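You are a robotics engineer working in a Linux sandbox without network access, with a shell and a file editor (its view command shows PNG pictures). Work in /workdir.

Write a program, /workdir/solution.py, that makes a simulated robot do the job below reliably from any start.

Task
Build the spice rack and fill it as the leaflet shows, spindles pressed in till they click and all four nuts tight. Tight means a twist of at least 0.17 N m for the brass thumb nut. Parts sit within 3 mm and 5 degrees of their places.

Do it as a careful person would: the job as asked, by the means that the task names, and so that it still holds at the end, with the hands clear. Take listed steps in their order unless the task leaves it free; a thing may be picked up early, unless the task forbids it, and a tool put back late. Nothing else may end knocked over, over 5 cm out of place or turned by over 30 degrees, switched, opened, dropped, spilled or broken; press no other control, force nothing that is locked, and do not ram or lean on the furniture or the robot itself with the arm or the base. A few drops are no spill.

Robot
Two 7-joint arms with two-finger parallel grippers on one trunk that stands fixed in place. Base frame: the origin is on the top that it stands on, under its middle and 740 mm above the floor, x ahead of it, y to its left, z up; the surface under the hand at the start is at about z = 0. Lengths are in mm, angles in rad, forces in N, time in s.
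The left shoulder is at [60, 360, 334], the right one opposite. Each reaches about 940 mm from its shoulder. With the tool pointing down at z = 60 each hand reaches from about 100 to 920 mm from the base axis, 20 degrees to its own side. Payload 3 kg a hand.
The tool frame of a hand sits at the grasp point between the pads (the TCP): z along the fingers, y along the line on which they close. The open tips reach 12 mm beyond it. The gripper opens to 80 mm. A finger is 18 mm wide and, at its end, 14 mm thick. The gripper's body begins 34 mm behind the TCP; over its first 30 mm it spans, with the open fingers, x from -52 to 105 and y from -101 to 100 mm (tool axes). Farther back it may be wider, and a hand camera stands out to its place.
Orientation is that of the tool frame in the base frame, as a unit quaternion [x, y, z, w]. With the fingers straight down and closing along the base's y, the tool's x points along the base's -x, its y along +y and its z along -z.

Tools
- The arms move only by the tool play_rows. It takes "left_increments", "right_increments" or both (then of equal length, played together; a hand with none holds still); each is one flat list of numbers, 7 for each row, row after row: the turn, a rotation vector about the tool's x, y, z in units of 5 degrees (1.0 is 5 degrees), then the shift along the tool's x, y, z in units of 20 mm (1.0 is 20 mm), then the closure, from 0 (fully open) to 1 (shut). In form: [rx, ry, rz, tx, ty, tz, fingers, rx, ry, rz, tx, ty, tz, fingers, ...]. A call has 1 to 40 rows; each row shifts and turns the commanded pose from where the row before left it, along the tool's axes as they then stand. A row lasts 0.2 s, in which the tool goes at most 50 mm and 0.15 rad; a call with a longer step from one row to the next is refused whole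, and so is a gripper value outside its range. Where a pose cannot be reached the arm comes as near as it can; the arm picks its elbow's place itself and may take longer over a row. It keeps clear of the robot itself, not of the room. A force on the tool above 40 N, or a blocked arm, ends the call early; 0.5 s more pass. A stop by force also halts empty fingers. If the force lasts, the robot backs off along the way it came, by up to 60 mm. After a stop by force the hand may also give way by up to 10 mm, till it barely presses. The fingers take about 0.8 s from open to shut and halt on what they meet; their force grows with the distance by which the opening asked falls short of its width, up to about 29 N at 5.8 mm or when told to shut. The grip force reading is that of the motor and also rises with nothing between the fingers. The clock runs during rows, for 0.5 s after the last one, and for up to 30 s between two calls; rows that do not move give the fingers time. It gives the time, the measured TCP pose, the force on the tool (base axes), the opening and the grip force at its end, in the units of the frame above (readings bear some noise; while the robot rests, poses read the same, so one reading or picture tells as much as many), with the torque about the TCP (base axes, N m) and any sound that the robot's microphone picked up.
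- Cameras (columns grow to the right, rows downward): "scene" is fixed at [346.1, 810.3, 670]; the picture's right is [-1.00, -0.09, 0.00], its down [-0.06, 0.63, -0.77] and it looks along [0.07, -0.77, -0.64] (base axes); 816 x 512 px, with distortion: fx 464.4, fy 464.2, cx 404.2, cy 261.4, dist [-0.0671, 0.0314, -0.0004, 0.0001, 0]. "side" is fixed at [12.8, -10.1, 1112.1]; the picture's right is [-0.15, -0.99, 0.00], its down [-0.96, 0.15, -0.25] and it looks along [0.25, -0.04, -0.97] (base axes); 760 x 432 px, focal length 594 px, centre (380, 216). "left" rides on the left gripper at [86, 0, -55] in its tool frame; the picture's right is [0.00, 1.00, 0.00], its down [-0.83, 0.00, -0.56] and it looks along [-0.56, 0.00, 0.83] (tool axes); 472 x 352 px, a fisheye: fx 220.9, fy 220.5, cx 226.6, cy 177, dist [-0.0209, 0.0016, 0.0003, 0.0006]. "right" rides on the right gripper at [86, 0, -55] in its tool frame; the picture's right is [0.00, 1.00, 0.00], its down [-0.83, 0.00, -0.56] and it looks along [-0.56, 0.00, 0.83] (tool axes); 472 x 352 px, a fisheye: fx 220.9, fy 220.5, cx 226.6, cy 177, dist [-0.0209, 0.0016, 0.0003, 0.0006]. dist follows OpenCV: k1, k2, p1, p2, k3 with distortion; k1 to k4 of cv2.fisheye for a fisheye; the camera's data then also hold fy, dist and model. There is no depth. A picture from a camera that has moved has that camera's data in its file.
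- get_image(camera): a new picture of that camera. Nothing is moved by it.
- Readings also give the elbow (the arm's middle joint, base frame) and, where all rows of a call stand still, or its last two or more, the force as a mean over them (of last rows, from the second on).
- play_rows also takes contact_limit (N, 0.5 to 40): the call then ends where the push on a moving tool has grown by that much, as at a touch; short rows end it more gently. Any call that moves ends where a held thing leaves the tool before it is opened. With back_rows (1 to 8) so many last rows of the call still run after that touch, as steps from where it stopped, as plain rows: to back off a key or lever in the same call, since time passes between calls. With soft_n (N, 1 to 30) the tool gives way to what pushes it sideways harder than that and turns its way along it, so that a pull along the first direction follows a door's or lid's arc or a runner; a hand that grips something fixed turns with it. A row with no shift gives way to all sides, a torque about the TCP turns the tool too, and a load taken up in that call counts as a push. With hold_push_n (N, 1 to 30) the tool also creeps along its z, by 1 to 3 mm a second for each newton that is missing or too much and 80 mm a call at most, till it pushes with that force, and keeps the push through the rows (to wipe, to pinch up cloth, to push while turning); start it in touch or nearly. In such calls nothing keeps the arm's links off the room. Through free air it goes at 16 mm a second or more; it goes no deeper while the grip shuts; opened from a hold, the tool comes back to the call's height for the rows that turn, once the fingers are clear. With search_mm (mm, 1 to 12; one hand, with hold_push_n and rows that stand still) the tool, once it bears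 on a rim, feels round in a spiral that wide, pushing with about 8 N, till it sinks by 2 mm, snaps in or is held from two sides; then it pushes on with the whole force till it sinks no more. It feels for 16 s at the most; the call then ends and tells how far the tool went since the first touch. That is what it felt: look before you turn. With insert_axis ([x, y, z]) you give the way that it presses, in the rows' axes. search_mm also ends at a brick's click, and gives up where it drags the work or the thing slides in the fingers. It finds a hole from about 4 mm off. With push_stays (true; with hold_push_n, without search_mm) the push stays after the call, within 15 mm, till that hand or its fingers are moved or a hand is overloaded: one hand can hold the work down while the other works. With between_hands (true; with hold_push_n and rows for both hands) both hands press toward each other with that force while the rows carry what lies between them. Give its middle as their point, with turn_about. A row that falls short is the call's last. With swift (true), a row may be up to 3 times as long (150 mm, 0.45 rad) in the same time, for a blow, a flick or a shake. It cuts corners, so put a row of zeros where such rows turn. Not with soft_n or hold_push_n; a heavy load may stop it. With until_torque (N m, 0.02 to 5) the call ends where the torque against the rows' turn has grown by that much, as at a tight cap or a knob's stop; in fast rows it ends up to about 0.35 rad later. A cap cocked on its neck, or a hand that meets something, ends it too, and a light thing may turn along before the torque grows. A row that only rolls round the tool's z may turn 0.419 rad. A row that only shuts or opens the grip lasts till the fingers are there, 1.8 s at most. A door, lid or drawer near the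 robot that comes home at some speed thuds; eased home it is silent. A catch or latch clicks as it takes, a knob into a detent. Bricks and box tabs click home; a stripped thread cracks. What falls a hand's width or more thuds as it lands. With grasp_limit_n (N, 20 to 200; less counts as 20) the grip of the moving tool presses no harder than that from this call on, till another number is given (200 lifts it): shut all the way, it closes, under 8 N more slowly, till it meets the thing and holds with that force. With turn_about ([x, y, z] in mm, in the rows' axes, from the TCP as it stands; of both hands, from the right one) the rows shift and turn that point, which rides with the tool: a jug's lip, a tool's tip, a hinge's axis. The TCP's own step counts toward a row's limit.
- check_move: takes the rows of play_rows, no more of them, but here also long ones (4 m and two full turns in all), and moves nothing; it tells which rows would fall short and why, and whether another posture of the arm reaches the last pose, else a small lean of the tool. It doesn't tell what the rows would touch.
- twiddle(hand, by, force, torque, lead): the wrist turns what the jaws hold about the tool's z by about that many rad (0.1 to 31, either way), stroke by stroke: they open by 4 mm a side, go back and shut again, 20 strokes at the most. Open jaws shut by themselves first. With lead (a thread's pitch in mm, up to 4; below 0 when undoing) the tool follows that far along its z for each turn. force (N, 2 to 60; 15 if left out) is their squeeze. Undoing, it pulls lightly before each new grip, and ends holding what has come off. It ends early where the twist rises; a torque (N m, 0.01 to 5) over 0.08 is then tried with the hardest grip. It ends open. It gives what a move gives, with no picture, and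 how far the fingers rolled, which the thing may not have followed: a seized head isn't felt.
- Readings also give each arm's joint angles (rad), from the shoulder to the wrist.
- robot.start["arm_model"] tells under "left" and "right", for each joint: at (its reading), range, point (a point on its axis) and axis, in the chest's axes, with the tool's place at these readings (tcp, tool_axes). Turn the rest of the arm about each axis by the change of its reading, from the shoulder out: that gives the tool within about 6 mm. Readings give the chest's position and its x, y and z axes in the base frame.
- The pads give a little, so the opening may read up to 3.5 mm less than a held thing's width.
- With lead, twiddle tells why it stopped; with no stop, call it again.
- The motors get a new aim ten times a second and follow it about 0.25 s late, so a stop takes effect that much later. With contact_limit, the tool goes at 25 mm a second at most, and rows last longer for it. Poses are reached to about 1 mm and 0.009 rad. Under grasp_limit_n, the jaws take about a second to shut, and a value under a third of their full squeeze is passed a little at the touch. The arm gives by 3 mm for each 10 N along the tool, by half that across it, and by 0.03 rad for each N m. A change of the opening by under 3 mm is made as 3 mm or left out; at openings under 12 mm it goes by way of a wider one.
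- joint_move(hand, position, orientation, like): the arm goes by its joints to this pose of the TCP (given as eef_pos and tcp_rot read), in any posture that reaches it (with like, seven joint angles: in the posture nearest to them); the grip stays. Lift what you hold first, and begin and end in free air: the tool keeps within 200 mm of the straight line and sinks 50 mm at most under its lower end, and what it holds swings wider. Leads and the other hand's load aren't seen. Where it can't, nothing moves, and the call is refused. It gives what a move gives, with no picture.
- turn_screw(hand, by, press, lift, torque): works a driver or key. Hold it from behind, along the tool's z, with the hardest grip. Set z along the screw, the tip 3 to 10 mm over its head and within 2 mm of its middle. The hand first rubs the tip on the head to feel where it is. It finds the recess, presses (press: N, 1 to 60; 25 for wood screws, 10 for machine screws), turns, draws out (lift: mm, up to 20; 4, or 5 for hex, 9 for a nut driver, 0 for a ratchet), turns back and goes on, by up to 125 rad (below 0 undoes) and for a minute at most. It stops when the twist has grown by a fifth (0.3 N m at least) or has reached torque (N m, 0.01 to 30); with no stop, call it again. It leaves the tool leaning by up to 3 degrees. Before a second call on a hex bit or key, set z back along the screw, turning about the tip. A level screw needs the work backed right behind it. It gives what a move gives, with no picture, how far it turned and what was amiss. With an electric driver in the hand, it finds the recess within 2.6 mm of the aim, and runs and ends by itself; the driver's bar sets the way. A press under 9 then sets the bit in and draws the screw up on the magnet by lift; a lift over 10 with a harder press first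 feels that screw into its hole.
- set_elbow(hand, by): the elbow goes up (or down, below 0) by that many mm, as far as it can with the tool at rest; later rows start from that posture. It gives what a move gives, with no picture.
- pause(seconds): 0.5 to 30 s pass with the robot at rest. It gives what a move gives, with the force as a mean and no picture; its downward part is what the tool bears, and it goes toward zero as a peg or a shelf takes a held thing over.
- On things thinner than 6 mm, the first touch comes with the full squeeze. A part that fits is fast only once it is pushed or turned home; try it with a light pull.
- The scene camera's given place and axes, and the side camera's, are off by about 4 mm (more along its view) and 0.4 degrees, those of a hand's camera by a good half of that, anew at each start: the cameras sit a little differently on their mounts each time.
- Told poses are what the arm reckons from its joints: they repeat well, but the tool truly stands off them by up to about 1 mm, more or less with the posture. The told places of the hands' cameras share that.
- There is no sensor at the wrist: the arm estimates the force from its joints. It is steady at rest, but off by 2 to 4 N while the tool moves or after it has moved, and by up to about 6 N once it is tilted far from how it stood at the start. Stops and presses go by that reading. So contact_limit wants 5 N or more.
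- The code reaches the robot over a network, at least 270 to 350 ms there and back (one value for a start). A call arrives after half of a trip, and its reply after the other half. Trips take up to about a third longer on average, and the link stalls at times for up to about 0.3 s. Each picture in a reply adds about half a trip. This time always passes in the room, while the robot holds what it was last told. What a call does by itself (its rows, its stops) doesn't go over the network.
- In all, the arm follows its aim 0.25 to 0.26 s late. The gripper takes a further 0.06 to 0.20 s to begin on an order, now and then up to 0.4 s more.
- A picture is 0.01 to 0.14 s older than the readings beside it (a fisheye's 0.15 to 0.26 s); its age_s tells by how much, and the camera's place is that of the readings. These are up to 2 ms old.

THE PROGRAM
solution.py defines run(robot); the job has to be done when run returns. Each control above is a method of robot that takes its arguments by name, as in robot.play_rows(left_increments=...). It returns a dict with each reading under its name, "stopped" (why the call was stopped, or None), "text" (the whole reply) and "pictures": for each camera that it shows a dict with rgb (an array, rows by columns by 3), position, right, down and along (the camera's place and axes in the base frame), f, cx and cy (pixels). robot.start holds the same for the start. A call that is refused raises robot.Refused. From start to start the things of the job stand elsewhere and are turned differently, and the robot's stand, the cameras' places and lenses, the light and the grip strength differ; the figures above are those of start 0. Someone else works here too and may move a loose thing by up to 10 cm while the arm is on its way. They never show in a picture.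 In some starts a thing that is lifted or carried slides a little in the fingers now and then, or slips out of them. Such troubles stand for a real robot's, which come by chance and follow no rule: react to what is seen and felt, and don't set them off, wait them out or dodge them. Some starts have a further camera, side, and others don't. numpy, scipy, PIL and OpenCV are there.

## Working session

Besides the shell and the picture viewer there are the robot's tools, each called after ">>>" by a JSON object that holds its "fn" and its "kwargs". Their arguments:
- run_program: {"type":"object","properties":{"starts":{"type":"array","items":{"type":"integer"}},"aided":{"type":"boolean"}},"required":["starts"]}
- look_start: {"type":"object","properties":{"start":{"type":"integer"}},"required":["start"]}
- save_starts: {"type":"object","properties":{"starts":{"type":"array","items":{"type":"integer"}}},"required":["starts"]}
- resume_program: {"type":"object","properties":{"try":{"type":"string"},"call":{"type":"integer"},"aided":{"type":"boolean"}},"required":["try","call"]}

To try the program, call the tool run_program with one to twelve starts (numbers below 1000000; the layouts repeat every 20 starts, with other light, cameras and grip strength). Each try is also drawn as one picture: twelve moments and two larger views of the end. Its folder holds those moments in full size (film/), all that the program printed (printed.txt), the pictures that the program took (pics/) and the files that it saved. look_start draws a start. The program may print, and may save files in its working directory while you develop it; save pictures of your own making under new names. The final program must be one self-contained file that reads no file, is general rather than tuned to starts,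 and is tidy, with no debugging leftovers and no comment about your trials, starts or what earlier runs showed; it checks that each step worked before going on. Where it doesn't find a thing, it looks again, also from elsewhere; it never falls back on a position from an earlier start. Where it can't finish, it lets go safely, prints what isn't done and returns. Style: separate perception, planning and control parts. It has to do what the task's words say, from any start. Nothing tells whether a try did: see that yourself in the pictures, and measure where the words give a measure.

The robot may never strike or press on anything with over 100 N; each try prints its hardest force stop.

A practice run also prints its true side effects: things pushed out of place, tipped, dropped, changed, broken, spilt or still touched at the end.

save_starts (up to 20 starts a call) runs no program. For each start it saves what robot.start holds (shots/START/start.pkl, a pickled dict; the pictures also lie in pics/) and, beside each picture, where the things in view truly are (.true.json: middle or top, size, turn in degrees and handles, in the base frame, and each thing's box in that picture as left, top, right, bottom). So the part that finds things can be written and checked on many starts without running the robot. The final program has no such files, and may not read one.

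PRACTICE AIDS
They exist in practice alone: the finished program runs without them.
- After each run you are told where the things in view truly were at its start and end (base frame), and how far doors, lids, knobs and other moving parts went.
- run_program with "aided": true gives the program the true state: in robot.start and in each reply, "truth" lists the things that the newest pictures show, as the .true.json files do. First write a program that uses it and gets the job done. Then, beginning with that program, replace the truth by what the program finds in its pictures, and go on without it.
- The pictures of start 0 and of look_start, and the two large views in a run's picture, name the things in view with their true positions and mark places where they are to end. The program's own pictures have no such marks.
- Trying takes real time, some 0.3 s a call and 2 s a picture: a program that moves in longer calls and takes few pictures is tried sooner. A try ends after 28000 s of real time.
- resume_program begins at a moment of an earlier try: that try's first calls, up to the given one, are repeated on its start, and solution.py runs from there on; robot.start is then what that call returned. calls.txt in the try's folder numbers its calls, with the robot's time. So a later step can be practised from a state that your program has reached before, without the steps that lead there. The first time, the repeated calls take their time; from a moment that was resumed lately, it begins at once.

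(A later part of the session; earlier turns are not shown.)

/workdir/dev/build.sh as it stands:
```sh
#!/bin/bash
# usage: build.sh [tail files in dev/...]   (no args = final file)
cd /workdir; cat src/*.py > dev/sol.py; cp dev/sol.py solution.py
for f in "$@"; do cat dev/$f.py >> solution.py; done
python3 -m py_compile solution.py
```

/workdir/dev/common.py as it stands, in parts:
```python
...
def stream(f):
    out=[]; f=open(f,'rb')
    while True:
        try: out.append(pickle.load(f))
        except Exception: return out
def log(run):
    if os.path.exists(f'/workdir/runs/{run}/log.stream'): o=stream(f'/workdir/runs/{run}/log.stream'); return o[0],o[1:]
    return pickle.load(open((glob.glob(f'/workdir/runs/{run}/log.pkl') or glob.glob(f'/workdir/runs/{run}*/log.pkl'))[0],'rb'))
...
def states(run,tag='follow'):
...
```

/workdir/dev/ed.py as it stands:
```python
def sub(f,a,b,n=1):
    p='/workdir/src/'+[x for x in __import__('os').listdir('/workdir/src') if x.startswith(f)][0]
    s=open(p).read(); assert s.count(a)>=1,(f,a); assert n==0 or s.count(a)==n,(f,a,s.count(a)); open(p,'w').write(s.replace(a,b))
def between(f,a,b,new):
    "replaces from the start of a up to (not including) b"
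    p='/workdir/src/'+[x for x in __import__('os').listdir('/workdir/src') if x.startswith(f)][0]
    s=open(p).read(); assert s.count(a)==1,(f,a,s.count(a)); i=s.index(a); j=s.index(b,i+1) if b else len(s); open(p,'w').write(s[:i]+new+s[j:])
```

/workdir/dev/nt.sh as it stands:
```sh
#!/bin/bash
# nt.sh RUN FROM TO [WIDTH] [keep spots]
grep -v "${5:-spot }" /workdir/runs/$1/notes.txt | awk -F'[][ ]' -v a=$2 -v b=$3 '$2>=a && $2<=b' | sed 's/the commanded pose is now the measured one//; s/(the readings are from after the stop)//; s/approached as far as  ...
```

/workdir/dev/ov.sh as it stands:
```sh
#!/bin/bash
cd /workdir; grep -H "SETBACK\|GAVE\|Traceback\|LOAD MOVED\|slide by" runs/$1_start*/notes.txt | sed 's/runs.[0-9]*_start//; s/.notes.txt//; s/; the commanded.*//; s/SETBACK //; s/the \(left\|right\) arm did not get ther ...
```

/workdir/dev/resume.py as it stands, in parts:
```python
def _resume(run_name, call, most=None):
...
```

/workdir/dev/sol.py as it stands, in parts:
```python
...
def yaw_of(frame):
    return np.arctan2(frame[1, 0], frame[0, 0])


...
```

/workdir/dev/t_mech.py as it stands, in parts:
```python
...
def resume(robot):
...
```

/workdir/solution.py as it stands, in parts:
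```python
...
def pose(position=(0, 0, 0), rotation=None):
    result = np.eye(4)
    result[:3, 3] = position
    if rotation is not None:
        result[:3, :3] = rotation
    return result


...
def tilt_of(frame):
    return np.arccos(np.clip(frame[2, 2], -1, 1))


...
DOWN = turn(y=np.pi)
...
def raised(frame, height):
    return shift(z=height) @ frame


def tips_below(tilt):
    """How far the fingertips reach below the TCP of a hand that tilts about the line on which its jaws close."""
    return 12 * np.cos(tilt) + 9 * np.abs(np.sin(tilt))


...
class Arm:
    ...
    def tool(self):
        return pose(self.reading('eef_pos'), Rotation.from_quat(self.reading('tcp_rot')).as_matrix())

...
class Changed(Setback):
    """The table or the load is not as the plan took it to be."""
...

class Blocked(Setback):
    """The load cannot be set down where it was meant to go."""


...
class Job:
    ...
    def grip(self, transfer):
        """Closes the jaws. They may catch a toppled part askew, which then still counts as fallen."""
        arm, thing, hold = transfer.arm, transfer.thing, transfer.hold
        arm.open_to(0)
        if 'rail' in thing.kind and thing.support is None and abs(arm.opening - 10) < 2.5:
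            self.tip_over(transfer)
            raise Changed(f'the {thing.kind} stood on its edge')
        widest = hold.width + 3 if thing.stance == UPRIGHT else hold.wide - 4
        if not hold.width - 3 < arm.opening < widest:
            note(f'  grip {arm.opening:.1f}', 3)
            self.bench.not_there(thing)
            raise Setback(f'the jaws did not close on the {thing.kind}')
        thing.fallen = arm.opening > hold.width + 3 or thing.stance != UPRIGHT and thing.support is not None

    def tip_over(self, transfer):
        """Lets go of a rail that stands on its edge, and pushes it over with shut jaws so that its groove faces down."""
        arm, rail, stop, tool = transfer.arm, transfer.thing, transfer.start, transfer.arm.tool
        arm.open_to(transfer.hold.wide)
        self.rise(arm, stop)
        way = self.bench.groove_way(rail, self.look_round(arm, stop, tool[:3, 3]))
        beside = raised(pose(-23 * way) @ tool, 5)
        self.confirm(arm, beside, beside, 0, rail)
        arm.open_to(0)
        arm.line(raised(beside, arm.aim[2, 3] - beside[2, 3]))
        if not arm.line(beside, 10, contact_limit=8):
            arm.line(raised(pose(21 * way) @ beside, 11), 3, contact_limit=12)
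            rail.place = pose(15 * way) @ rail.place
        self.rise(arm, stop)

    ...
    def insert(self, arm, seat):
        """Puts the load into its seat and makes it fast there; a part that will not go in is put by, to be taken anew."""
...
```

View /workdir/runs/043_start163/film.png

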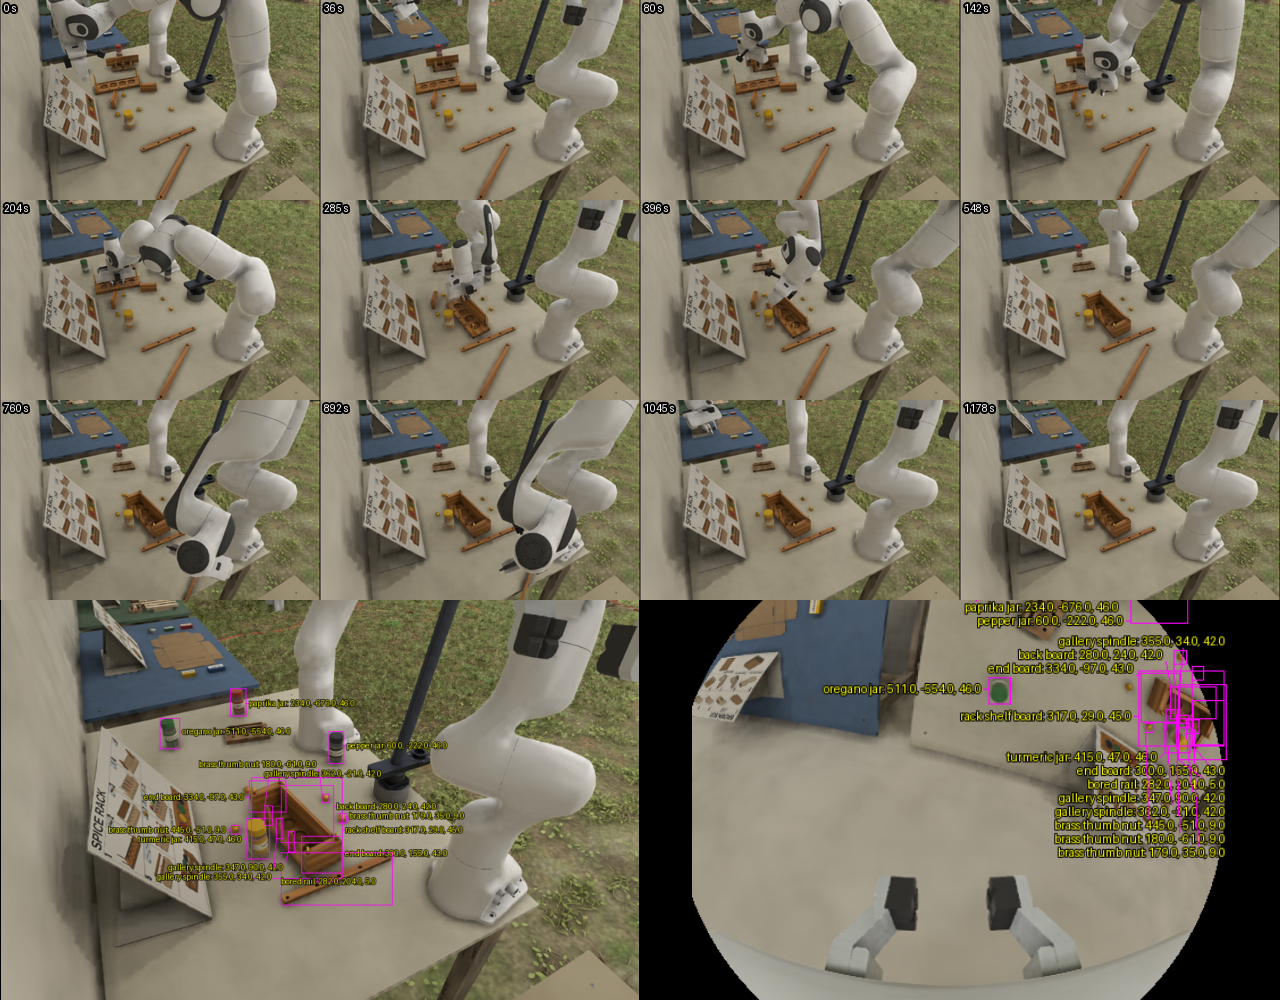

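```bash
cd /workdir/dev && python3 - <<'E'
from common import *
import sol
from sol import *
for r in stream('/workdir/runs/043_start163/states.stream'):
    if r[1]=='follow':
        p=[p for k,p,*_ in r[4] if k=='grooved rail'][0]; print(r[0],np.round(p[:2,3]),round(np.degrees(yaw_of(p))),end=' | ')
it=stream('/workdir/runs/043_start163/log.stream')[1:]
print()
for i in range(10,24):
    n,k,r=it[i]
    if n=='play_rows': print(i+1,np.round(r['left_eef_pos'],1),np.round(r['left_ft_force'],1),r['left_opening'],r['stopped'],r.get('heard'))
E
cd ..; dev/nt.sh 043_start163 120 300 | cut -c1-150 | head -20
```

```text
7 [301. 399.] -145 | 31 [297. 406.] -145 | 55 [280. 416.] -143 | 79 [271. 429.] -143 | 103 [263. 440.] -142 | 127 [254. 450.] -142 | 151 [242. 466.] -144 | 
11 [305.8 393.5  16.7] [-1.6  1.6 -1.2] 36.8 None None
12 [305.3 393.7 124.7] [-0.7  0.1 -1.3] 36.8 None None
19 [301.  399.7 124.5] [-0.9 -0.3  0.2] 0.0 None None
20 [319.3 374.6 124.3] [-0.7  2.1  2.1] 0.0 None None
21 [319.1 374.6  21.2] [-0.2 -0.5  0.3] 0.0 None None
22 [306.6 391.9  32.1] [ 1.3  1.6 -1.3] 0.0 None None
23 [306.4 391.6 124.2] [-1.2  0.3 -1.7] 0.0 None None
24 [306.5 391.6 123.9] [-0.9  0.1 -1.5] 30.1 None None
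[120 888s] grooved rail by left cost 2.3 stance 0 tilt 0.6>0.6 x 0
[138 920s] dip 0.33 side [-0.58148195 0.81355931]
[143 932s] SETBACK the grooved rail stood on its edge
[144 934s] grooved rail by left cost 2.3 stance 0 tilt 0.6>0.6 x 0
[151 944s] SETBACK the grooved rail is not where it was
[155 953s] joint_move: heard: thud
[212 1051s] SETBACK not found: grooved rail
[276 1165s] SETBACK not found: grooved rail
[276 1165s] Traceback (most recent call last):
```

```bash
cd /workdir && python3 - <<'E'
import sys; sys.path.insert(0,'/workdir/dev')
from ed import *
sub('h_',"beside = raised(pose(-23 * way) @ tool, 5)","beside = raised(pose(-23 * way) @ tool, 16.5 + tips_below(tilt_of(DOWN @ tool)) - tool[2, 3])")
sub('h_',"raised(pose(21 * way) @ beside, 11), 3,","raised(pose(21 * way) @ beside, 3), 3,")
sub('h_',"raise Changed(f'the {thing.kind} stood on its edge')","raise OnEdge(f'the {thing.kind} stood on its edge')")
sub('h_','''class Blocked(Setback):''','''class OnEdge(Changed):
    """A rail had to be pushed over, which may also slide it."""
    weight = 2.5


class Blocked(Setback):''')
E
dev/build.sh devlog resume; echo "_resume('039_start163', 306, 1)" >> solution.py
```

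```text
(no output)
```

>>> {"fn": "resume_program", "kwargs": {"try": "039_start163", "call": 306}}

```text
start 163: the program ran to its end; ended at 760 s after 55 calls; force stops 0; side effects: none; picture: runs/044_start163/film.png
truly, at the start (base frame, mm): rack shelf board middle [365.0, -299.0, 45.0], turned 172.0 degrees; end board middle [428.0, -149.0, 25.0], turned 153.0 degrees; end board middle [216.0, -172.0, 25.0], turned 70.0 degrees; bored rail middle [282.0, 204.0, 5.0], turned 1.0 degrees; grooved rail middle [335.0, 351.0, 5.0], turned 36.0 degrees; back board middle [257.0, -522.0, 46.0], turned -12.0 degrees; paprika jar middle [234.0, -676.0, 46.0], turned -51.0 degrees; turmeric jar middle [415.0, 47.0, 46.0], turned -130.0 degrees; oregano jar middle [511.0, -554.0, 46.0], turned 21.0 degrees; pepper jar middle [60.0, -222.0, 46.0], turned -139.0 degrees; gallery spindle middle [218.0, -465.0, 40.0], turned -102.0 degrees; gallery spindle middle [267.0, -475.0, 40.0], turned -102.0 degrees; gallery spindle middle [316.0, -485.0, 40.0], turned -102.0 degrees; brass thumb nut middle [445.0, -51.0, 9.0], turned 140.0 degrees; brass thumb nut middle [332.0, -39.0, 9.0], turned 120.0 degrees; brass thumb nut middle [179.0, 35.0, 9.0], turned -169.0 degrees
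truly, at the end (base frame, mm): rack shelf board middle [317.0, 29.0, 45.0], turned 98.0 degrees; end board middle [300.0, 155.0, 43.0], turned 97.0 degrees; end board middle [334.0, -97.0, 43.0], turned 98.0 degrees; bored rail middle [282.0, 204.0, 5.0], turned 1.0 degrees; grooved rail middle [279.0, 24.0, 73.0], turned -82.0 degrees; back board middle [280.0, 24.0, 42.0], turned -82.0 degrees; paprika jar middle [234.0, -676.0, 46.0], turned -51.0 degrees; turmeric jar middle [415.0, 47.0, 46.0], turned -130.0 degrees; oregano jar middle [511.0, -554.0, 46.0], turned 21.0 degrees; pepper jar middle [60.0, -222.0, 46.0], turned -139.0 degrees; gallery spindle middle [347.0, 90.0, 42.0], turned 52.0 degrees; gallery spindle middle [355.0, 34.0, 42.0], turned 53.0 degrees; gallery spindle middle [362.0, -21.0, 42.0], turned -54.0 degrees; brass thumb nut middle [445.0, -51.0, 9.0], turned 140.0 degrees; brass thumb nut middle [180.0, -61.0, 9.0], turned 98.0 degrees; brass thumb nut middle [179.0, 35.0, 9.0], turned -169.0 degrees
Not done: bored rail, nut, nut, nut, nut, red jar, yellow jar, green jar, black jar
calls 55 sim 760 real 42 cpu 6
```

```bash
cd /workdir && cp -r src bak/src_045 && dev/build.sh devlog
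```

```text
(no output)
```

>>> {"fn": "run_program", "kwargs": {"starts": [167,168,169,170,172,173,174,175,176,177,179,182]}}

```text
start 167: the program ran to its end; ended at 1893 s after 595 calls; force stops 0; side effects: none; picture: runs/045_start167/film.png
truly, at the start (base frame, mm): rack shelf board middle [269.0, 144.0, 45.0], turned -92.0 degrees; end board middle [380.0, 255.0, 25.0], turned -144.0 degrees; end board middle [98.0, 85.0, 25.0], turned -44.0 degrees; bored rail middle [526.0, 432.0, 5.0], turned 16.0 degrees; grooved rail middle [334.0, 575.0, 5.0], turned 170.0 degrees; back board middle [414.0, -118.0, 46.0], turned 30.0 degrees; paprika jar middle [318.0, -274.0, 46.0], turned 84.0 degrees; turmeric jar middle [521.0, 327.0, 46.0], turned 127.0 degrees; oregano jar middle [509.0, -246.0, 46.0], turned 140.0 degrees; pepper jar middle [215.0, -160.0, 46.0], turned 116.0 degrees; gallery spindle middle [347.0, -101.0, 40.0], turned -60.0 degrees; gallery spindle middle [390.0, -76.0, 40.0], turned -60.0 degrees; gallery spindle middle [434.0, -51.0, 40.0], turned -60.0 degrees; brass thumb nut middle [172.0, 240.0, 9.0], turned -52.0 degrees; brass thumb nut middle [321.0, 427.0, 9.0], turned 14.0 degrees; brass thumb nut middle [381.0, 107.0, 9.0], turned 127.0 degrees
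truly, at the end (base frame, mm): rack shelf board middle [277.0, 101.0, 45.0], turned -95.0 degrees; end board middle [288.0, 228.0, 43.0], turned -95.0 degrees; end board middle [266.0, -26.0, 43.0], turned -95.0 degrees; bored rail middle [239.0, 104.0, 73.0], turned -95.0 degrees; grooved rail middle [314.0, 98.0, 73.0], turned 85.0 degrees; back board middle [314.0, 98.0, 42.0], turned -95.0 degrees; paprika jar middle [284.0, 185.0, 56.0], turned 139.0 degrees; turmeric jar middle [279.0, 129.0, 56.0], turned -73.0 degrees; oregano jar middle [274.0, 73.0, 56.0], turned -75.0 degrees; pepper jar middle [269.0, 17.0, 56.0], turned 97.0 degrees; gallery spindle middle [234.0, 49.0, 42.0], turned -34.0 degrees; gallery spindle middle [239.0, 104.0, 42.0], turned -34.0 degrees; gallery spindle middle [244.0, 160.0, 42.0], turned -33.0 degrees; brass thumb nut middle [326.0, 224.0, 86.0], turned -104.0 degrees; brass thumb nut middle [303.0, -29.0, 86.0], turned -171.0 degrees; brass thumb nut middle [228.0, -22.0, 86.0], turned -40.0 degrees
The rack is built and filled.
calls 595 sim 1893 real 1604 cpu 122

start 168: the program ran to its end; ended at 1790 s after 575 calls; force stops 0; side effects: none; picture: runs/045_start168/film.png
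truly, at the start (base frame, mm): rack shelf board middle [307.0, -143.0, 45.0], turned -97.0 degrees; end board middle [177.0, -103.0, 25.0], turned 133.0 degrees; end board middle [247.0, -399.0, 25.0], turned 165.0 degrees; bored rail middle [268.0, 168.0, 5.0], turned 2.0 degrees; grooved rail middle [310.0, 317.0, 5.0], turned 172.0 degrees; back board middle [428.0, -478.0, 46.0], turned 12.0 degrees; paprika jar middle [102.0, -617.0, 46.0], turned 56.0 degrees; turmeric jar middle [437.0, -91.0, 46.0], turned 157.0 degrees; oregano jar middle [185.0, -528.0, 46.0], turned 84.0 degrees; pepper jar middle [348.0, -350.0, 46.0], turned 70.0 degrees; gallery spindle middle [369.0, -441.0, 40.0], turned -78.0 degrees; gallery spindle middle [418.0, -431.0, 40.0], turned -78.0 degrees; gallery spindle middle [467.0, -420.0, 40.0], turned -78.0 degrees; brass thumb nut middle [315.0, 58.0, 9.0], turned 28.0 degrees; brass thumb nut middle [359.0, 104.0, 9.0], turned 11.0 degrees; brass thumb nut middle [259.0, 89.0, 9.0], turned 72.0 degrees
truly, at the end (base frame, mm): rack shelf board middle [334.0, -117.0, 45.0], turned -84.0 degrees; end board middle [347.0, -243.0, 43.0], turned 96.0 degrees; end board middle [321.0, 9.0, 43.0], turned 96.0 degrees; bored rail middle [297.0, -121.0, 73.0], turned 96.0 degrees; grooved rail middle [372.0, -113.0, 73.0], turned -84.0 degrees; back board middle [372.0, -113.0, 42.0], turned 96.0 degrees; paprika jar middle [326.0, -33.0, 56.0], turned 167.0 degrees; turmeric jar middle [332.0, -89.0, 56.0], turned 117.0 degrees; oregano jar middle [338.0, -145.0, 56.0], turned 90.0 degrees; pepper jar middle [343.0, -201.0, 56.0], turned 45.0 degrees; gallery spindle middle [302.0, -177.0, 42.0], turned -22.0 degrees; gallery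 spindle middle [296.0, -121.0, 42.0], turned -8.0 degrees; gallery spindle middle [291.0, -65.0, 42.0], turned -42.0 degrees; brass thumb nut middle [385.0, -240.0, 86.0], turned -18.0 degrees; brass thumb nut middle [359.0, 13.0, 86.0], turned -134.0 degrees; brass thumb nut middle [309.0, -247.0, 86.0], turned 56.0 degrees
The rack is built and filled.
calls 575 sim 1790 real 1604 cpu 128

start 169: the program ran to its end; ended at 1741 s after 531 calls; force stops 0; side effects: none; picture: runs/045_start169/film.png
truly, at the start (base frame, mm): rack shelf board middle [279.0, -217.0, 45.0], turned -84.0 degrees; end board middle [420.0, -272.0, 25.0], turned -71.0 degrees; end board middle [407.0, -405.0, 25.0], turned 160.0 degrees; bored rail middle [291.0, 142.0, 5.0], turned -12.0 degrees; grooved rail middle [410.0, 270.0, 5.0], turned 174.0 degrees; back board middle [297.0, -568.0, 46.0], turned -10.0 degrees; paprika jar middle [122.0, -681.0, 46.0], turned -152.0 degrees; turmeric jar middle [221.0, -16.0, 46.0], turned -37.0 degrees; oregano jar middle [91.0, -507.0, 46.0], turned 34.0 degrees; pepper jar middle [289.0, -430.0, 46.0], turned 149.0 degrees; gallery spindle middle [256.0, -512.0, 40.0], turned -100.0 degrees; gallery spindle middle [306.0, -521.0, 40.0], turned -100.0 degrees; gallery spindle middle [355.0, -530.0, 40.0], turned -100.0 degrees; brass thumb nut middle [145.0, -123.0, 9.0], turned 28.0 degrees; brass thumb nut middle [509.0, -7.0, 9.0], turned 35.0 degrees; brass thumb nut middle [55.0, 98.0, 9.0], turned -72.0 degrees
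truly, at the end (base frame, mm): rack shelf board middle [323.0, -57.0, 45.0], turned -102.0 degrees; end board middle [296.0, -181.0, 43.0], turned -102.0 degrees; end board middle [350.0, 67.0, 43.0], turned -102.0 degrees; bored rail middle [286.0, -49.0, 73.0], turned -102.0 degrees; grooved rail middle [360.0, -65.0, 73.0], turned -102.0 degrees; back board middle [361.0, -65.0, 42.0], turned 78.0 degrees; paprika jar middle [341.0, 25.0, 56.0], turned -90.0 degrees; turmeric jar middle [329.0, -30.0, 56.0], turned -95.0 degrees; oregano jar middle [317.0, -85.0, 56.0], turned 52.0 degrees; pepper jar middle [305.0, -140.0, 56.0], turned -28.0 degrees; gallery spindle middle [274.0, -104.0, 42.0], turned -54.0 degrees; gallery spindle middle [286.0, -49.0, 42.0], turned -42.0 degrees; gallery spindle middle [298.0, 6.0, 42.0], turned -29.0 degrees; brass thumb nut middle [259.0, -173.0, 86.0], turned -84.0 degrees; brass thumb nut middle [313.0, 75.0, 86.0], turned 99.0 degrees; brass thumb nut middle [388.0, 59.0, 86.0], turned -111.0 degrees
The rack is built and filled.
calls 531 sim 1741 real 1548 cpu 110

start 170: the program ran to its end; ended at 1696 s after 543 calls; force stops 0; side effects: none; picture: runs/045_start170/film.png
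truly, at the start (base frame, mm): rack shelf board middle [244.0, -202.0, 45.0], turned 169.0 degrees; end board middle [339.0, -61.0, 25.0], turned -95.0 degrees; end board middle [401.0, -347.0, 25.0], turned 92.0 degrees; bored rail middle [492.0, 29.0, 5.0], turned -92.0 degrees; grooved rail middle [394.0, 120.0, 5.0], turned 81.0 degrees; back board middle [408.0, -490.0, 46.0], turned 0.0 degrees; paprika jar middle [344.0, -657.0, 46.0], turned 138.0 degrees; turmeric jar middle [361.0, 337.0, 46.0], turned -4.0 degrees; oregano jar middle [198.0, -405.0, 46.0], turned 152.0 degrees; pepper jar middle [184.0, -547.0, 46.0], turned 105.0 degrees; gallery spindle middle [358.0, -442.0, 40.0], turned -90.0 degrees; gallery spindle middle [408.0, -442.0, 40.0], turned -90.0 degrees; gallery spindle middle [458.0, -442.0, 40.0], turned -90.0 degrees; brass thumb nut middle [162.0, -7.0, 9.0], turned 60.0 degrees; brass thumb nut middle [219.0, 1.0, 9.0], turned -15.0 degrees; brass thumb nut middle [220.0, 90.0, 9.0], turned -18.0 degrees
truly, at the end (base frame, mm): rack shelf board middle [324.0, -184.0, 45.0], turned 146.0 degrees; end board middle [429.0, -255.0, 43.0], turned -34.0 degrees; end board middle [219.0, -112.0, 43.0], turned -34.0 degrees; bored rail middle [346.0, -152.0, 73.0], turned -34.0 degrees; grooved rail middle [302.0, -215.0, 73.0], turned -34.0 degrees; back board middle [303.0, -215.0, 42.0], turned -34.0 degrees; paprika jar middle [393.0, -231.0, 56.0], turned -47.0 degrees; turmeric jar middle [347.0, -199.0, 56.0], turned 112.0 degrees; oregano jar middle [300.0, -168.0, 56.0], turned 73.0 degrees; pepper jar middle [254.0, -136.0, 56.0], turned -95.0 degrees; gallery spindle middle [299.0, -121.0, 42.0], turned -35.0 degrees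; gallery spindle middle [345.0, -153.0, 42.0], turned -50.0 degrees; gallery spindle middle [392.0, -184.0, 42.0], turned 11.0 degrees; brass thumb nut middle [241.0, -81.0, 86.0], turned 42.0 degrees; brass thumb nut middle [198.0, -143.0, 86.0], turned -42.0 degrees; brass thumb nut middle [407.0, -287.0, 86.0], turned -58.0 degrees
The rack is built and filled.
calls 543 sim 1696 real 1576 cpu 98

start 172: the program ran to its end; ended at 1754 s after 533 calls; force stops 0; side effects: none; picture: runs/045_start172/film.png
truly, at the start (base frame, mm): rack shelf board middle [288.0, 40.0, 45.0], turned -90.0 degrees; end board middle [285.0, 238.0, 25.0], turned -117.0 degrees; end board middle [420.0, -11.0, 25.0], turned -97.0 degrees; bored rail middle [340.0, 399.0, 5.0], turned -2.0 degrees; grooved rail middle [337.0, 510.0, 5.0], turned -17.0 degrees; back board middle [379.0, -265.0, 46.0], turned 33.0 degrees; paprika jar middle [211.0, -249.0, 46.0], turned -89.0 degrees; turmeric jar middle [121.0, 91.0, 46.0], turned -156.0 degrees; oregano jar middle [193.0, -418.0, 46.0], turned -134.0 degrees; pepper jar middle [433.0, 103.0, 46.0], turned -3.0 degrees; gallery spindle middle [311.0, -252.0, 40.0], turned -57.0 degrees; gallery spindle middle [353.0, -225.0, 40.0], turned -57.0 degrees; gallery spindle middle [395.0, -197.0, 40.0], turned -57.0 degrees; brass thumb nut middle [395.0, 180.0, 9.0], turned -48.0 degrees; brass thumb nut middle [78.0, 229.0, 9.0], turned -154.0 degrees; brass thumb nut middle [281.0, 344.0, 9.0], turned 15.0 degrees
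truly, at the end (base frame, mm): rack shelf board middle [291.0, 37.0, 45.0], turned -93.0 degrees; end board middle [285.0, -90.0, 43.0], turned -93.0 degrees; end board middle [296.0, 163.0, 43.0], turned 88.0 degrees; bored rail middle [252.0, 38.0, 73.0], turned -93.0 degrees; grooved rail middle [329.0, 35.0, 73.0], turned -93.0 degrees; back board middle [329.0, 35.0, 42.0], turned -93.0 degrees; paprika jar middle [295.0, 121.0, 56.0], turned -166.0 degrees; turmeric jar middle [291.0, 64.0, 56.0], turned -128.0 degrees; oregano jar middle [289.0, 9.0, 56.0], turned 163.0 degrees; pepper jar middle [287.0, -47.0, 56.0], turned -66.0 degrees; gallery spindle middle [253.0, 38.0, 42.0], turned -62.0 degrees; gallery spindle middle [250.0, -18.0, 42.0], turned -62.0 degrees; gallery spindle middle [255.0, 94.0, 42.0], turned -17.0 degrees; brass thumb nut middle [323.0, -92.0, 86.0], turned -126.0 degrees; brass thumb nut middle [334.0, 162.0, 86.0], turned -26.0 degrees; brass thumb nut middle [258.0, 165.0, 86.0], turned 29.0 degrees
The rack is built and filled.
calls 533 sim 1754 real 1607 cpu 162

start 173: the program ran to its end; ended at 1625 s after 492 calls; force stops 0; side effects: none; picture: runs/045_start173/film.png
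truly, at the start (base frame, mm): rack shelf board middle [310.0, -141.0, 45.0], turned 162.0 degrees; end board middle [345.0, 13.0, 25.0], turned -159.0 degrees; end board middle [193.0, -333.0, 25.0], turned -17.0 degrees; bored rail middle [275.0, 210.0, 5.0], turned -4.0 degrees; grooved rail middle [418.0, 317.0, 5.0], turned -166.0 degrees; back board middle [452.0, -464.0, 46.0], turned 12.0 degrees; paprika jar middle [222.0, -640.0, 46.0], turned -38.0 degrees; turmeric jar middle [473.0, 41.0, 46.0], turned -22.0 degrees; oregano jar middle [228.0, -431.0, 46.0], turned -14.0 degrees; pepper jar middle [376.0, -322.0, 46.0], turned 114.0 degrees; gallery spindle middle [393.0, -427.0, 40.0], turned -78.0 degrees; gallery spindle middle [442.0, -417.0, 40.0], turned -78.0 degrees; gallery spindle middle [491.0, -407.0, 40.0], turned -78.0 degrees; brass thumb nut middle [270.0, 131.0, 9.0], turned -102.0 degrees; brass thumb nut middle [289.0, 73.0, 9.0], turned 81.0 degrees; brass thumb nut middle [202.0, 106.0, 9.0], turned -59.0 degrees
truly, at the end (base frame, mm): rack shelf board middle [307.0, -137.0, 45.0], turned 157.0 degrees; end board middle [190.0, -87.0, 43.0], turned 157.0 degrees; end board middle [423.0, -187.0, 43.0], turned -23.0 degrees; bored rail middle [322.0, -102.0, 73.0], turned -23.0 degrees; grooved rail middle [292.0, -171.0, 73.0], turned 157.0 degrees; back board middle [292.0, -172.0, 42.0], turned 157.0 degrees; paprika jar middle [384.0, -169.0, 56.0], turned 89.0 degrees; turmeric jar middle [332.0, -148.0, 56.0], turned -45.0 degrees; oregano jar middle [280.0, -126.0, 56.0], turned -98.0 degrees; pepper jar middle [229.0, -103.0, 56.0], turned 136.0 degrees; gallery spindle middle [270.0, -80.0, 42.0], turned -7.0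 degrees; gallery spindle middle [322.0, -102.0, 42.0], turned -38.0 degrees; gallery spindle middle [373.0, -124.0, 42.0], turned -23.0 degrees; brass thumb nut middle [408.0, -222.0, 86.0], turned -78.0 degrees; brass thumb nut middle [175.0, -122.0, 86.0], turned -1.0 degrees; brass thumb nut middle [438.0, -152.0, 86.0], turned -157.0 degrees
The rack is built and filled.
calls 492 sim 1624 real 1495 cpu 82

start 174: the program ran to its end; ended at 1858 s after 601 calls; force stops 0; side effects: none; picture: runs/045_start174/film.png
truly, at the start (base frame, mm): rack shelf board middle [287.0, 133.0, 45.0], turned -88.0 degrees; end board middle [224.0, 382.0, 25.0], turned 151.0 degrees; end board middle [95.0, -144.0, 25.0], turned -111.0 degrees; bored rail middle [461.0, 464.0, 5.0], turned 8.0 degrees; grooved rail middle [201.0, 575.0, 5.0], turned -173.0 degrees; back board middle [415.0, -176.0, 46.0], turned -6.0 degrees; paprika jar middle [320.0, -268.0, 46.0], turned -124.0 degrees; turmeric jar middle [381.0, 93.0, 46.0], turned -168.0 degrees; oregano jar middle [184.0, -276.0, 46.0], turned 50.0 degrees; pepper jar middle [121.0, 112.0, 46.0], turned -1.0 degrees; gallery spindle middle [370.0, -123.0, 40.0], turned -96.0 degrees; gallery spindle middle [419.0, -128.0, 40.0], turned -96.0 degrees; gallery spindle middle [469.0, -133.0, 40.0], turned -96.0 degrees; brass thumb nut middle [326.0, 397.0, 9.0], turned 79.0 degrees; brass thumb nut middle [174.0, 70.0, 9.0], turned -130.0 degrees; brass thumb nut middle [430.0, 260.0, 9.0], turned 16.0 degrees
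truly, at the end (base frame, mm): rack shelf board middle [277.0, 73.0, 45.0], turned -91.0 degrees; end board middle [278.0, 199.0, 43.0], turned -91.0 degrees; end board middle [275.0, -54.0, 43.0], turned -91.0 degrees; bored rail middle [239.0, 73.0, 73.0], turned 89.0 degrees; grooved rail middle [315.0, 72.0, 73.0], turned 89.0 degrees; back board middle [315.0, 72.0, 42.0], turned -91.0 degrees; paprika jar middle [278.0, 156.0, 56.0], turned -64.0 degrees; turmeric jar middle [277.0, 101.0, 56.0], turned -169.0 degrees; oregano jar middle [276.0, 45.0, 56.0], turned 3.0 degrees; pepper jar middle [276.0, -11.0, 56.0], turned -122.0 degrees; gallery spindle middle [238.0, 17.0, 42.0], turned -106.0 degrees; gallery spindle middle [239.0, 73.0, 42.0], turned -45.0 degrees; gallery spindle middle [240.0, 129.0, 42.0], turned -46.0 degrees; brass thumb nut middle [237.0, -54.0, 86.0], turned -36.0 degrees; brass thumb nut middle [313.0, -55.0, 86.0], turned 153.0 degrees; brass thumb nut middle [240.0, 200.0, 86.0], turned 80.0 degrees
The rack is built and filled.
calls 601 sim 1858 real 1631 cpu 126

start 175: the program ran to its end; ended at 1686 s after 521 calls; force stops 0; side effects: none; picture: runs/045_start175/film.png
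truly, at the start (base frame, mm): rack shelf board middle [314.0, 48.0, 45.0], turned -85.0 degrees; end board middle [168.0, 78.0, 25.0], turned -127.0 degrees; end board middle [415.0, -437.0, 25.0], turned 33.0 degrees; bored rail middle [314.0, 359.0, 5.0], turned 1.0 degrees; grooved rail middle [355.0, 424.0, 5.0], turned -170.0 degrees; back board middle [274.0, -297.0, 46.0], turned -21.0 degrees; paprika jar middle [472.0, -56.0, 46.0], turned 30.0 degrees; turmeric jar middle [467.0, 37.0, 46.0], turned -3.0 degrees; oregano jar middle [149.0, -43.0, 46.0], turned 149.0 degrees; pepper jar middle [286.0, -437.0, 46.0], turned 171.0 degrees; gallery spindle middle [244.0, -234.0, 40.0], turned -111.0 degrees; gallery spindle middle [291.0, -252.0, 40.0], turned -111.0 degrees; gallery spindle middle [338.0, -270.0, 40.0], turned -111.0 degrees; brass thumb nut middle [331.0, 285.0, 9.0], turned -131.0 degrees; brass thumb nut middle [475.0, 311.0, 9.0], turned -37.0 degrees; brass thumb nut middle [399.0, 305.0, 9.0], turned 170.0 degrees
truly, at the end (base frame, mm): rack shelf board middle [318.0, 47.0, 45.0], turned -93.0 degrees; end board middle [324.0, 174.0, 43.0], turned -93.0 degrees; end board middle [313.0, -80.0, 43.0], turned 88.0 degrees; bored rail middle [280.0, 49.0, 73.0], turned 88.0 degrees; grooved rail middle [356.0, 45.0, 73.0], turned 87.0 degrees; back board middle [356.0, 45.0, 42.0], turned 87.0 degrees; paprika jar middle [322.0, 131.0, 56.0], turned 72.0 degrees; turmeric jar middle [320.0, 75.0, 56.0], turned 9.0 degrees; oregano jar middle [318.0, 19.0, 56.0], turned 147.0 degrees; pepper jar middle [314.0, -37.0, 56.0], turned -14.0 degrees; gallery spindle middle [278.0, -7.0, 42.0], turned -168.0 degrees; gallery spindle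 middle [280.0, 49.0, 42.0], turned -108.0 degrees; gallery spindle middle [283.0, 105.0, 42.0], turned -108.0 degrees; brass thumb nut middle [362.0, 172.0, 86.0], turned -177.0 degrees; brass thumb nut middle [275.0, -78.0, 86.0], turned -162.0 degrees; brass thumb nut middle [286.0, 176.0, 86.0], turned 124.0 degrees
The rack is built and filled.
calls 521 sim 1686 real 1569 cpu 94

start 176: the program ran to its end; ended at 1744 s after 558 calls; force stops 0; side effects: none; picture: runs/045_start176/film.png
truly, at the start (base frame, mm): rack shelf board middle [189.0, -192.0, 45.0], turned 163.0 degrees; end board middle [325.0, 95.0, 25.0], turned 104.0 degrees; end board middle [359.0, -327.0, 25.0], turned 76.0 degrees; bored rail middle [446.0, 154.0, 5.0], turned -2.0 degrees; grooved rail middle [280.0, 271.0, 5.0], turned -148.0 degrees; back board middle [377.0, -499.0, 46.0], turned -24.0 degrees; paprika jar middle [283.0, -600.0, 46.0], turned -57.0 degrees; turmeric jar middle [458.0, -242.0, 46.0], turned -64.0 degrees; oregano jar middle [214.0, -490.0, 46.0], turned -4.0 degrees; pepper jar middle [393.0, -98.0, 46.0], turned 110.0 degrees; gallery spindle middle [350.0, -435.0, 40.0], turned -114.0 degrees; gallery spindle middle [396.0, -455.0, 40.0], turned -114.0 degrees; gallery spindle middle [442.0, -475.0, 40.0], turned -114.0 degrees; brass thumb nut middle [468.0, -101.0, 9.0], turned 81.0 degrees; brass thumb nut middle [276.0, -17.0, 9.0], turned 4.0 degrees; brass thumb nut middle [210.0, -67.0, 9.0], turned 175.0 degrees
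truly, at the end (base frame, mm): rack shelf board middle [352.0, -96.0, 45.0], turned 91.0 degrees; end board middle [348.0, 31.0, 43.0], turned 91.0 degrees; end board middle [355.0, -223.0, 43.0], turned 91.0 degrees; bored rail middle [389.0, -95.0, 73.0], turned 91.0 degrees; grooved rail middle [314.0, -97.0, 73.0], turned -89.0 degrees; back board middle [314.0, -96.0, 42.0], turned -89.0 degrees; paprika jar middle [354.0, -180.0, 56.0], turned 4.0 degrees; turmeric jar middle [352.0, -124.0, 56.0], turned -33.0 degrees; oregano jar middle [351.0, -67.0, 56.0], turned 72.0 degrees; pepper jar middle [350.0, -12.0, 56.0], turned -159.0 degrees; gallery spindle middle [388.0, -39.0, 42.0], turned -58.0 degrees; gallery spindle middle [390.0, -95.0, 42.0], turned -57.0 degrees; gallery spindle middle [391.0, -151.0, 42.0], turned -89.0 degrees; brass thumb nut middle [387.0, 32.0, 86.0], turned 169.0 degrees; brass thumb nut middle [393.0, -222.0, 86.0], turned 66.0 degrees; brass thumb nut middle [317.0, -224.0, 86.0], turned -167.0 degrees
The rack is built and filled.
calls 558 sim 1744 real 1618 cpu 102

start 177: the program ran to its end; ended at 1705 s after 527 calls; force stops 0; side effects: none; picture: runs/045_start177/film.png
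truly, at the start (base frame, mm): rack shelf board middle [364.0, -205.0, 45.0], turned 19.0 degrees; end board middle [190.0, 137.0, 25.0], turned 162.0 degrees; end board middle [344.0, -344.0, 25.0], turned -79.0 degrees; bored rail middle [421.0, 97.0, 5.0], turned -176.0 degrees; grooved rail middle [415.0, 237.0, 5.0], turned -3.0 degrees; back board middle [354.0, -504.0, 46.0], turned 5.0 degrees; paprika jar middle [99.0, -182.0, 46.0], turned 18.0 degrees; turmeric jar middle [282.0, -37.0, 46.0], turned 14.0 degrees; oregano jar middle [352.0, -619.0, 46.0], turned 164.0 degrees; pepper jar middle [448.0, -374.0, 46.0], turned 28.0 degrees; gallery spindle middle [300.0, -460.0, 40.0], turned -85.0 degrees; gallery spindle middle [350.0, -456.0, 40.0], turned -85.0 degrees; gallery spindle middle [400.0, -452.0, 40.0], turned -85.0 degrees; brass thumb nut middle [157.0, -13.0, 9.0], turned 47.0 degrees; brass thumb nut middle [395.0, 331.0, 9.0], turned 135.0 degrees; brass thumb nut middle [449.0, -3.0, 9.0], turned -101.0 degrees
truly, at the end (base frame, mm): rack shelf board middle [293.0, -102.0, 45.0], turned 90.0 degrees; end board middle [292.0, 25.0, 43.0], turned 90.0 degrees; end board middle [293.0, -229.0, 43.0], turned -90.0 degrees; bored rail middle [330.0, -102.0, 73.0], turned -90.0 degrees; grooved rail middle [254.0, -102.0, 73.0], turned 90.0 degrees; back board middle [254.0, -102.0, 42.0], turned 90.0 degrees; paprika jar middle [292.0, -186.0, 56.0], turned -27.0 degrees; turmeric jar middle [292.0, -130.0, 56.0], turned 14.0 degrees; oregano jar middle [292.0, -74.0, 56.0], turned -32.0 degrees; pepper jar middle [293.0, -17.0, 56.0], turned 59.0 degrees; gallery spindle middle [330.0, -46.0, 42.0], turned 107.0 degrees; gallery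 spindle middle [331.0, -102.0, 42.0], turned -13.0 degrees; gallery spindle middle [331.0, -158.0, 42.0], turned -59.0 degrees; brass thumb nut middle [254.0, 25.0, 86.0], turned -9.0 degrees; brass thumb nut middle [331.0, -229.0, 86.0], turned 0.0 degrees; brass thumb nut middle [255.0, -229.0, 86.0], turned -141.0 degrees
The rack is built and filled.
calls 527 sim 1705 real 1537 cpu 90

start 179: the program ran to its end; ended at 2456 s after 850 calls; force stops 0; side effects: none; picture: runs/045_start179/film.png
truly, at the start (base frame, mm): rack shelf board middle [324.0, 129.0, 45.0], turned -88.0 degrees; end board middle [211.0, 104.0, 25.0], turned 172.0 degrees; end board middle [466.0, 70.0, 25.0], turned 122.0 degrees; bored rail middle [367.0, 443.0, 5.0], turned -173.0 degrees; grooved rail middle [383.0, 625.0, 5.0], turned 178.0 degrees; back board middle [387.0, -190.0, 46.0], turned 0.0 degrees; paprika jar middle [191.0, -145.0, 46.0], turned -81.0 degrees; turmeric jar middle [463.0, 264.0, 46.0], turned -116.0 degrees; oregano jar middle [226.0, -280.0, 46.0], turned 126.0 degrees; pepper jar middle [505.0, -10.0, 46.0], turned -66.0 degrees; gallery spindle middle [337.0, -143.0, 40.0], turned -90.0 degrees; gallery spindle middle [387.0, -142.0, 40.0], turned -90.0 degrees; gallery spindle middle [437.0, -142.0, 40.0], turned -90.0 degrees; brass thumb nut middle [341.0, 518.0, 9.0], turned -64.0 degrees; brass thumb nut middle [143.0, 431.0, 9.0], turned 129.0 degrees; brass thumb nut middle [406.0, 328.0, 9.0], turned 113.0 degrees
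truly, at the end (base frame, mm): rack shelf board middle [328.0, 128.0, 45.0], turned -91.0 degrees; end board middle [327.0, 1.0, 43.0], turned -91.0 degrees; end board middle [330.0, 255.0, 43.0], turned -91.0 degrees; bored rail middle [290.0, 129.0, 73.0], turned 89.0 degrees; grooved rail middle [366.0, 128.0, 73.0], turned 89.0 degrees; back board middle [366.0, 128.0, 42.0], turned -91.0 degrees; paprika jar middle [329.0, 212.0, 56.0], turned -22.0 degrees; turmeric jar middle [328.0, 156.0, 56.0], turned -72.0 degrees; oregano jar middle [327.0, 101.0, 56.0], turned 80.0 degrees; pepper jar middle [327.0, 45.0, 56.0], turned -127.0 degrees; gallery spindle middle [289.0, 73.0, 42.0], turned -43.0 degrees; gallery spindle middle [290.0, 129.0, 42.0], turned -60.0 degrees; gallery spindle middle [291.0, 185.0, 42.0], turned -60.0 degrees; brass thumb nut middle [367.0, 255.0, 86.0], turned 53.0 degrees; brass thumb nut middle [288.0, 2.0, 86.0], turned 8.0 degrees; brass thumb nut middle [291.0, 256.0, 86.0], turned 98.0 degrees
The rack is built and filled.
calls 850 sim 2456 real 2056 cpu 283

start 182: the program ran to its end; ended at 1958 s after 629 calls; force stops 0; side effects: none; picture: runs/045_start182/film.png
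truly, at the start (base frame, mm): rack shelf board middle [186.0, 98.0, 45.0], turned -180.0 degrees; end board middle [214.0, -2.0, 25.0], turned 59.0 degrees; end board middle [173.0, -273.0, 25.0], turned 63.0 degrees; bored rail middle [409.0, 372.0, 5.0], turned 5.0 degrees; grooved rail middle [262.0, 425.0, 5.0], turned -2.0 degrees; back board middle [434.0, -198.0, 46.0], turned -3.0 degrees; paprika jar middle [321.0, -406.0, 46.0], turned 77.0 degrees; turmeric jar middle [409.0, 93.0, 46.0], turned 24.0 degrees; oregano jar middle [104.0, -123.0, 46.0], turned -143.0 degrees; pepper jar middle [379.0, -11.0, 46.0], turned 8.0 degrees; gallery spindle middle [386.0, -148.0, 40.0], turned -93.0 degrees; gallery spindle middle [436.0, -150.0, 40.0], turned -93.0 degrees; gallery spindle middle [486.0, -153.0, 40.0], turned -93.0 degrees; brass thumb nut middle [193.0, 365.0, 9.0], turned 172.0 degrees; brass thumb nut middle [347.0, 492.0, 9.0], turned 9.0 degrees; brass thumb nut middle [386.0, 315.0, 9.0], turned -89.0 degrees
truly, at the end (base frame, mm): rack shelf board middle [324.0, 174.0, 45.0], turned -153.0 degrees; end board middle [210.0, 117.0, 43.0], turned 27.0 degrees; end board middle [437.0, 232.0, 43.0], turned -153.0 degrees; bored rail middle [306.0, 208.0, 73.0], turned -153.0 degrees; grooved rail middle [341.0, 141.0, 73.0], turned 27.0 degrees; back board middle [341.0, 141.0, 42.0], turned -153.0 degrees; paprika jar middle [399.0, 212.0, 56.0], turned -76.0 degrees; turmeric jar middle [349.0, 187.0, 56.0], turned 51.0 degrees; oregano jar middle [299.0, 161.0, 56.0], turned -100.0 degrees; pepper jar middle [248.0, 136.0, 56.0], turned 35.0 degrees; gallery spindle middle [256.0, 183.0, 42.0], turned -63.0 degrees; gallery spindle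 middle [306.0, 208.0, 42.0], turned -46.0 degrees; gallery spindle middle [356.0, 234.0, 42.0], turned -46.0 degrees; brass thumb nut middle [454.0, 198.0, 86.0], turned -75.0 degrees; brass thumb nut middle [420.0, 266.0, 86.0], turned 8.0 degrees; brass thumb nut middle [228.0, 83.0, 86.0], turned -56.0 degrees
The rack is built and filled.
calls 629 sim 1958 real 1733 cpu 119
```

```bash
cd /workdir; dev/ov.sh 045; grep -H "sidestep" runs/045*/notes.txt | sed 's/runs.045_start//; s/.notes.txt//' | tr '\n' ';'; grep -h "load z" runs/045_start182/notes.txt | sed -n 7,12p
```

```text
167  [72] right SLIP; [137] the jaws did not close on the nut; [146] replan;
168  [85]   LOAD MOVED; [195] a pose was out of reach of the left arm; [422] the jaws did not close on the nut; [430] replan;
170  [63] left SLIP;
172  [216]   LOAD MOVED; [238]   LOAD MOVED;
173  [317] the jaws did not close on the nut; [325] replan;
175  [179]   LOAD MOVED; [299] replan; [387] right in row 4 SLIP;
176  [121]   LOAD MOVED;
179  [141] left SLIP; [506] left SLIP; [541] replan; [546] replan; [559] left in row 5 SLIP; [594] replan; [600] replan; [717] the nut cannot be set down as it is held;
182  [215] left in row 5 the arm was blocked (arm near the robot's body); [460] the jaws did not close on the nut; [468] replan;
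167:[247 529s]   sidestep [ 0. 30.];170:[399 1254s]   sidestep [15. 26.];172:[381 1277s]   sidestep [ 15. -26.];179:[715 2013s]   sidestep [26. 15.];182:[67 147s]   sidestep [15. 26.];182:[240 518s]   sidestep [26. 15.];[226 485s]   load z -1.9 pitch -0.9 0.38>1.00 n66
[249 534s]   load z -0.9 pitch 0.3 0.99>1.00 n96
[274 585s]   load z 0.8 pitch 0.7 0.32>0.99 n150
[300 639s]   load z -2.5 pitch -0.0 0.33>0.67 n36
[330 704s]   load z 0.8 pitch 0.0 0.00>0.94 n18
[361 921s]   load z -1.1 pitch 0.0 0.57>0.71 n24
```

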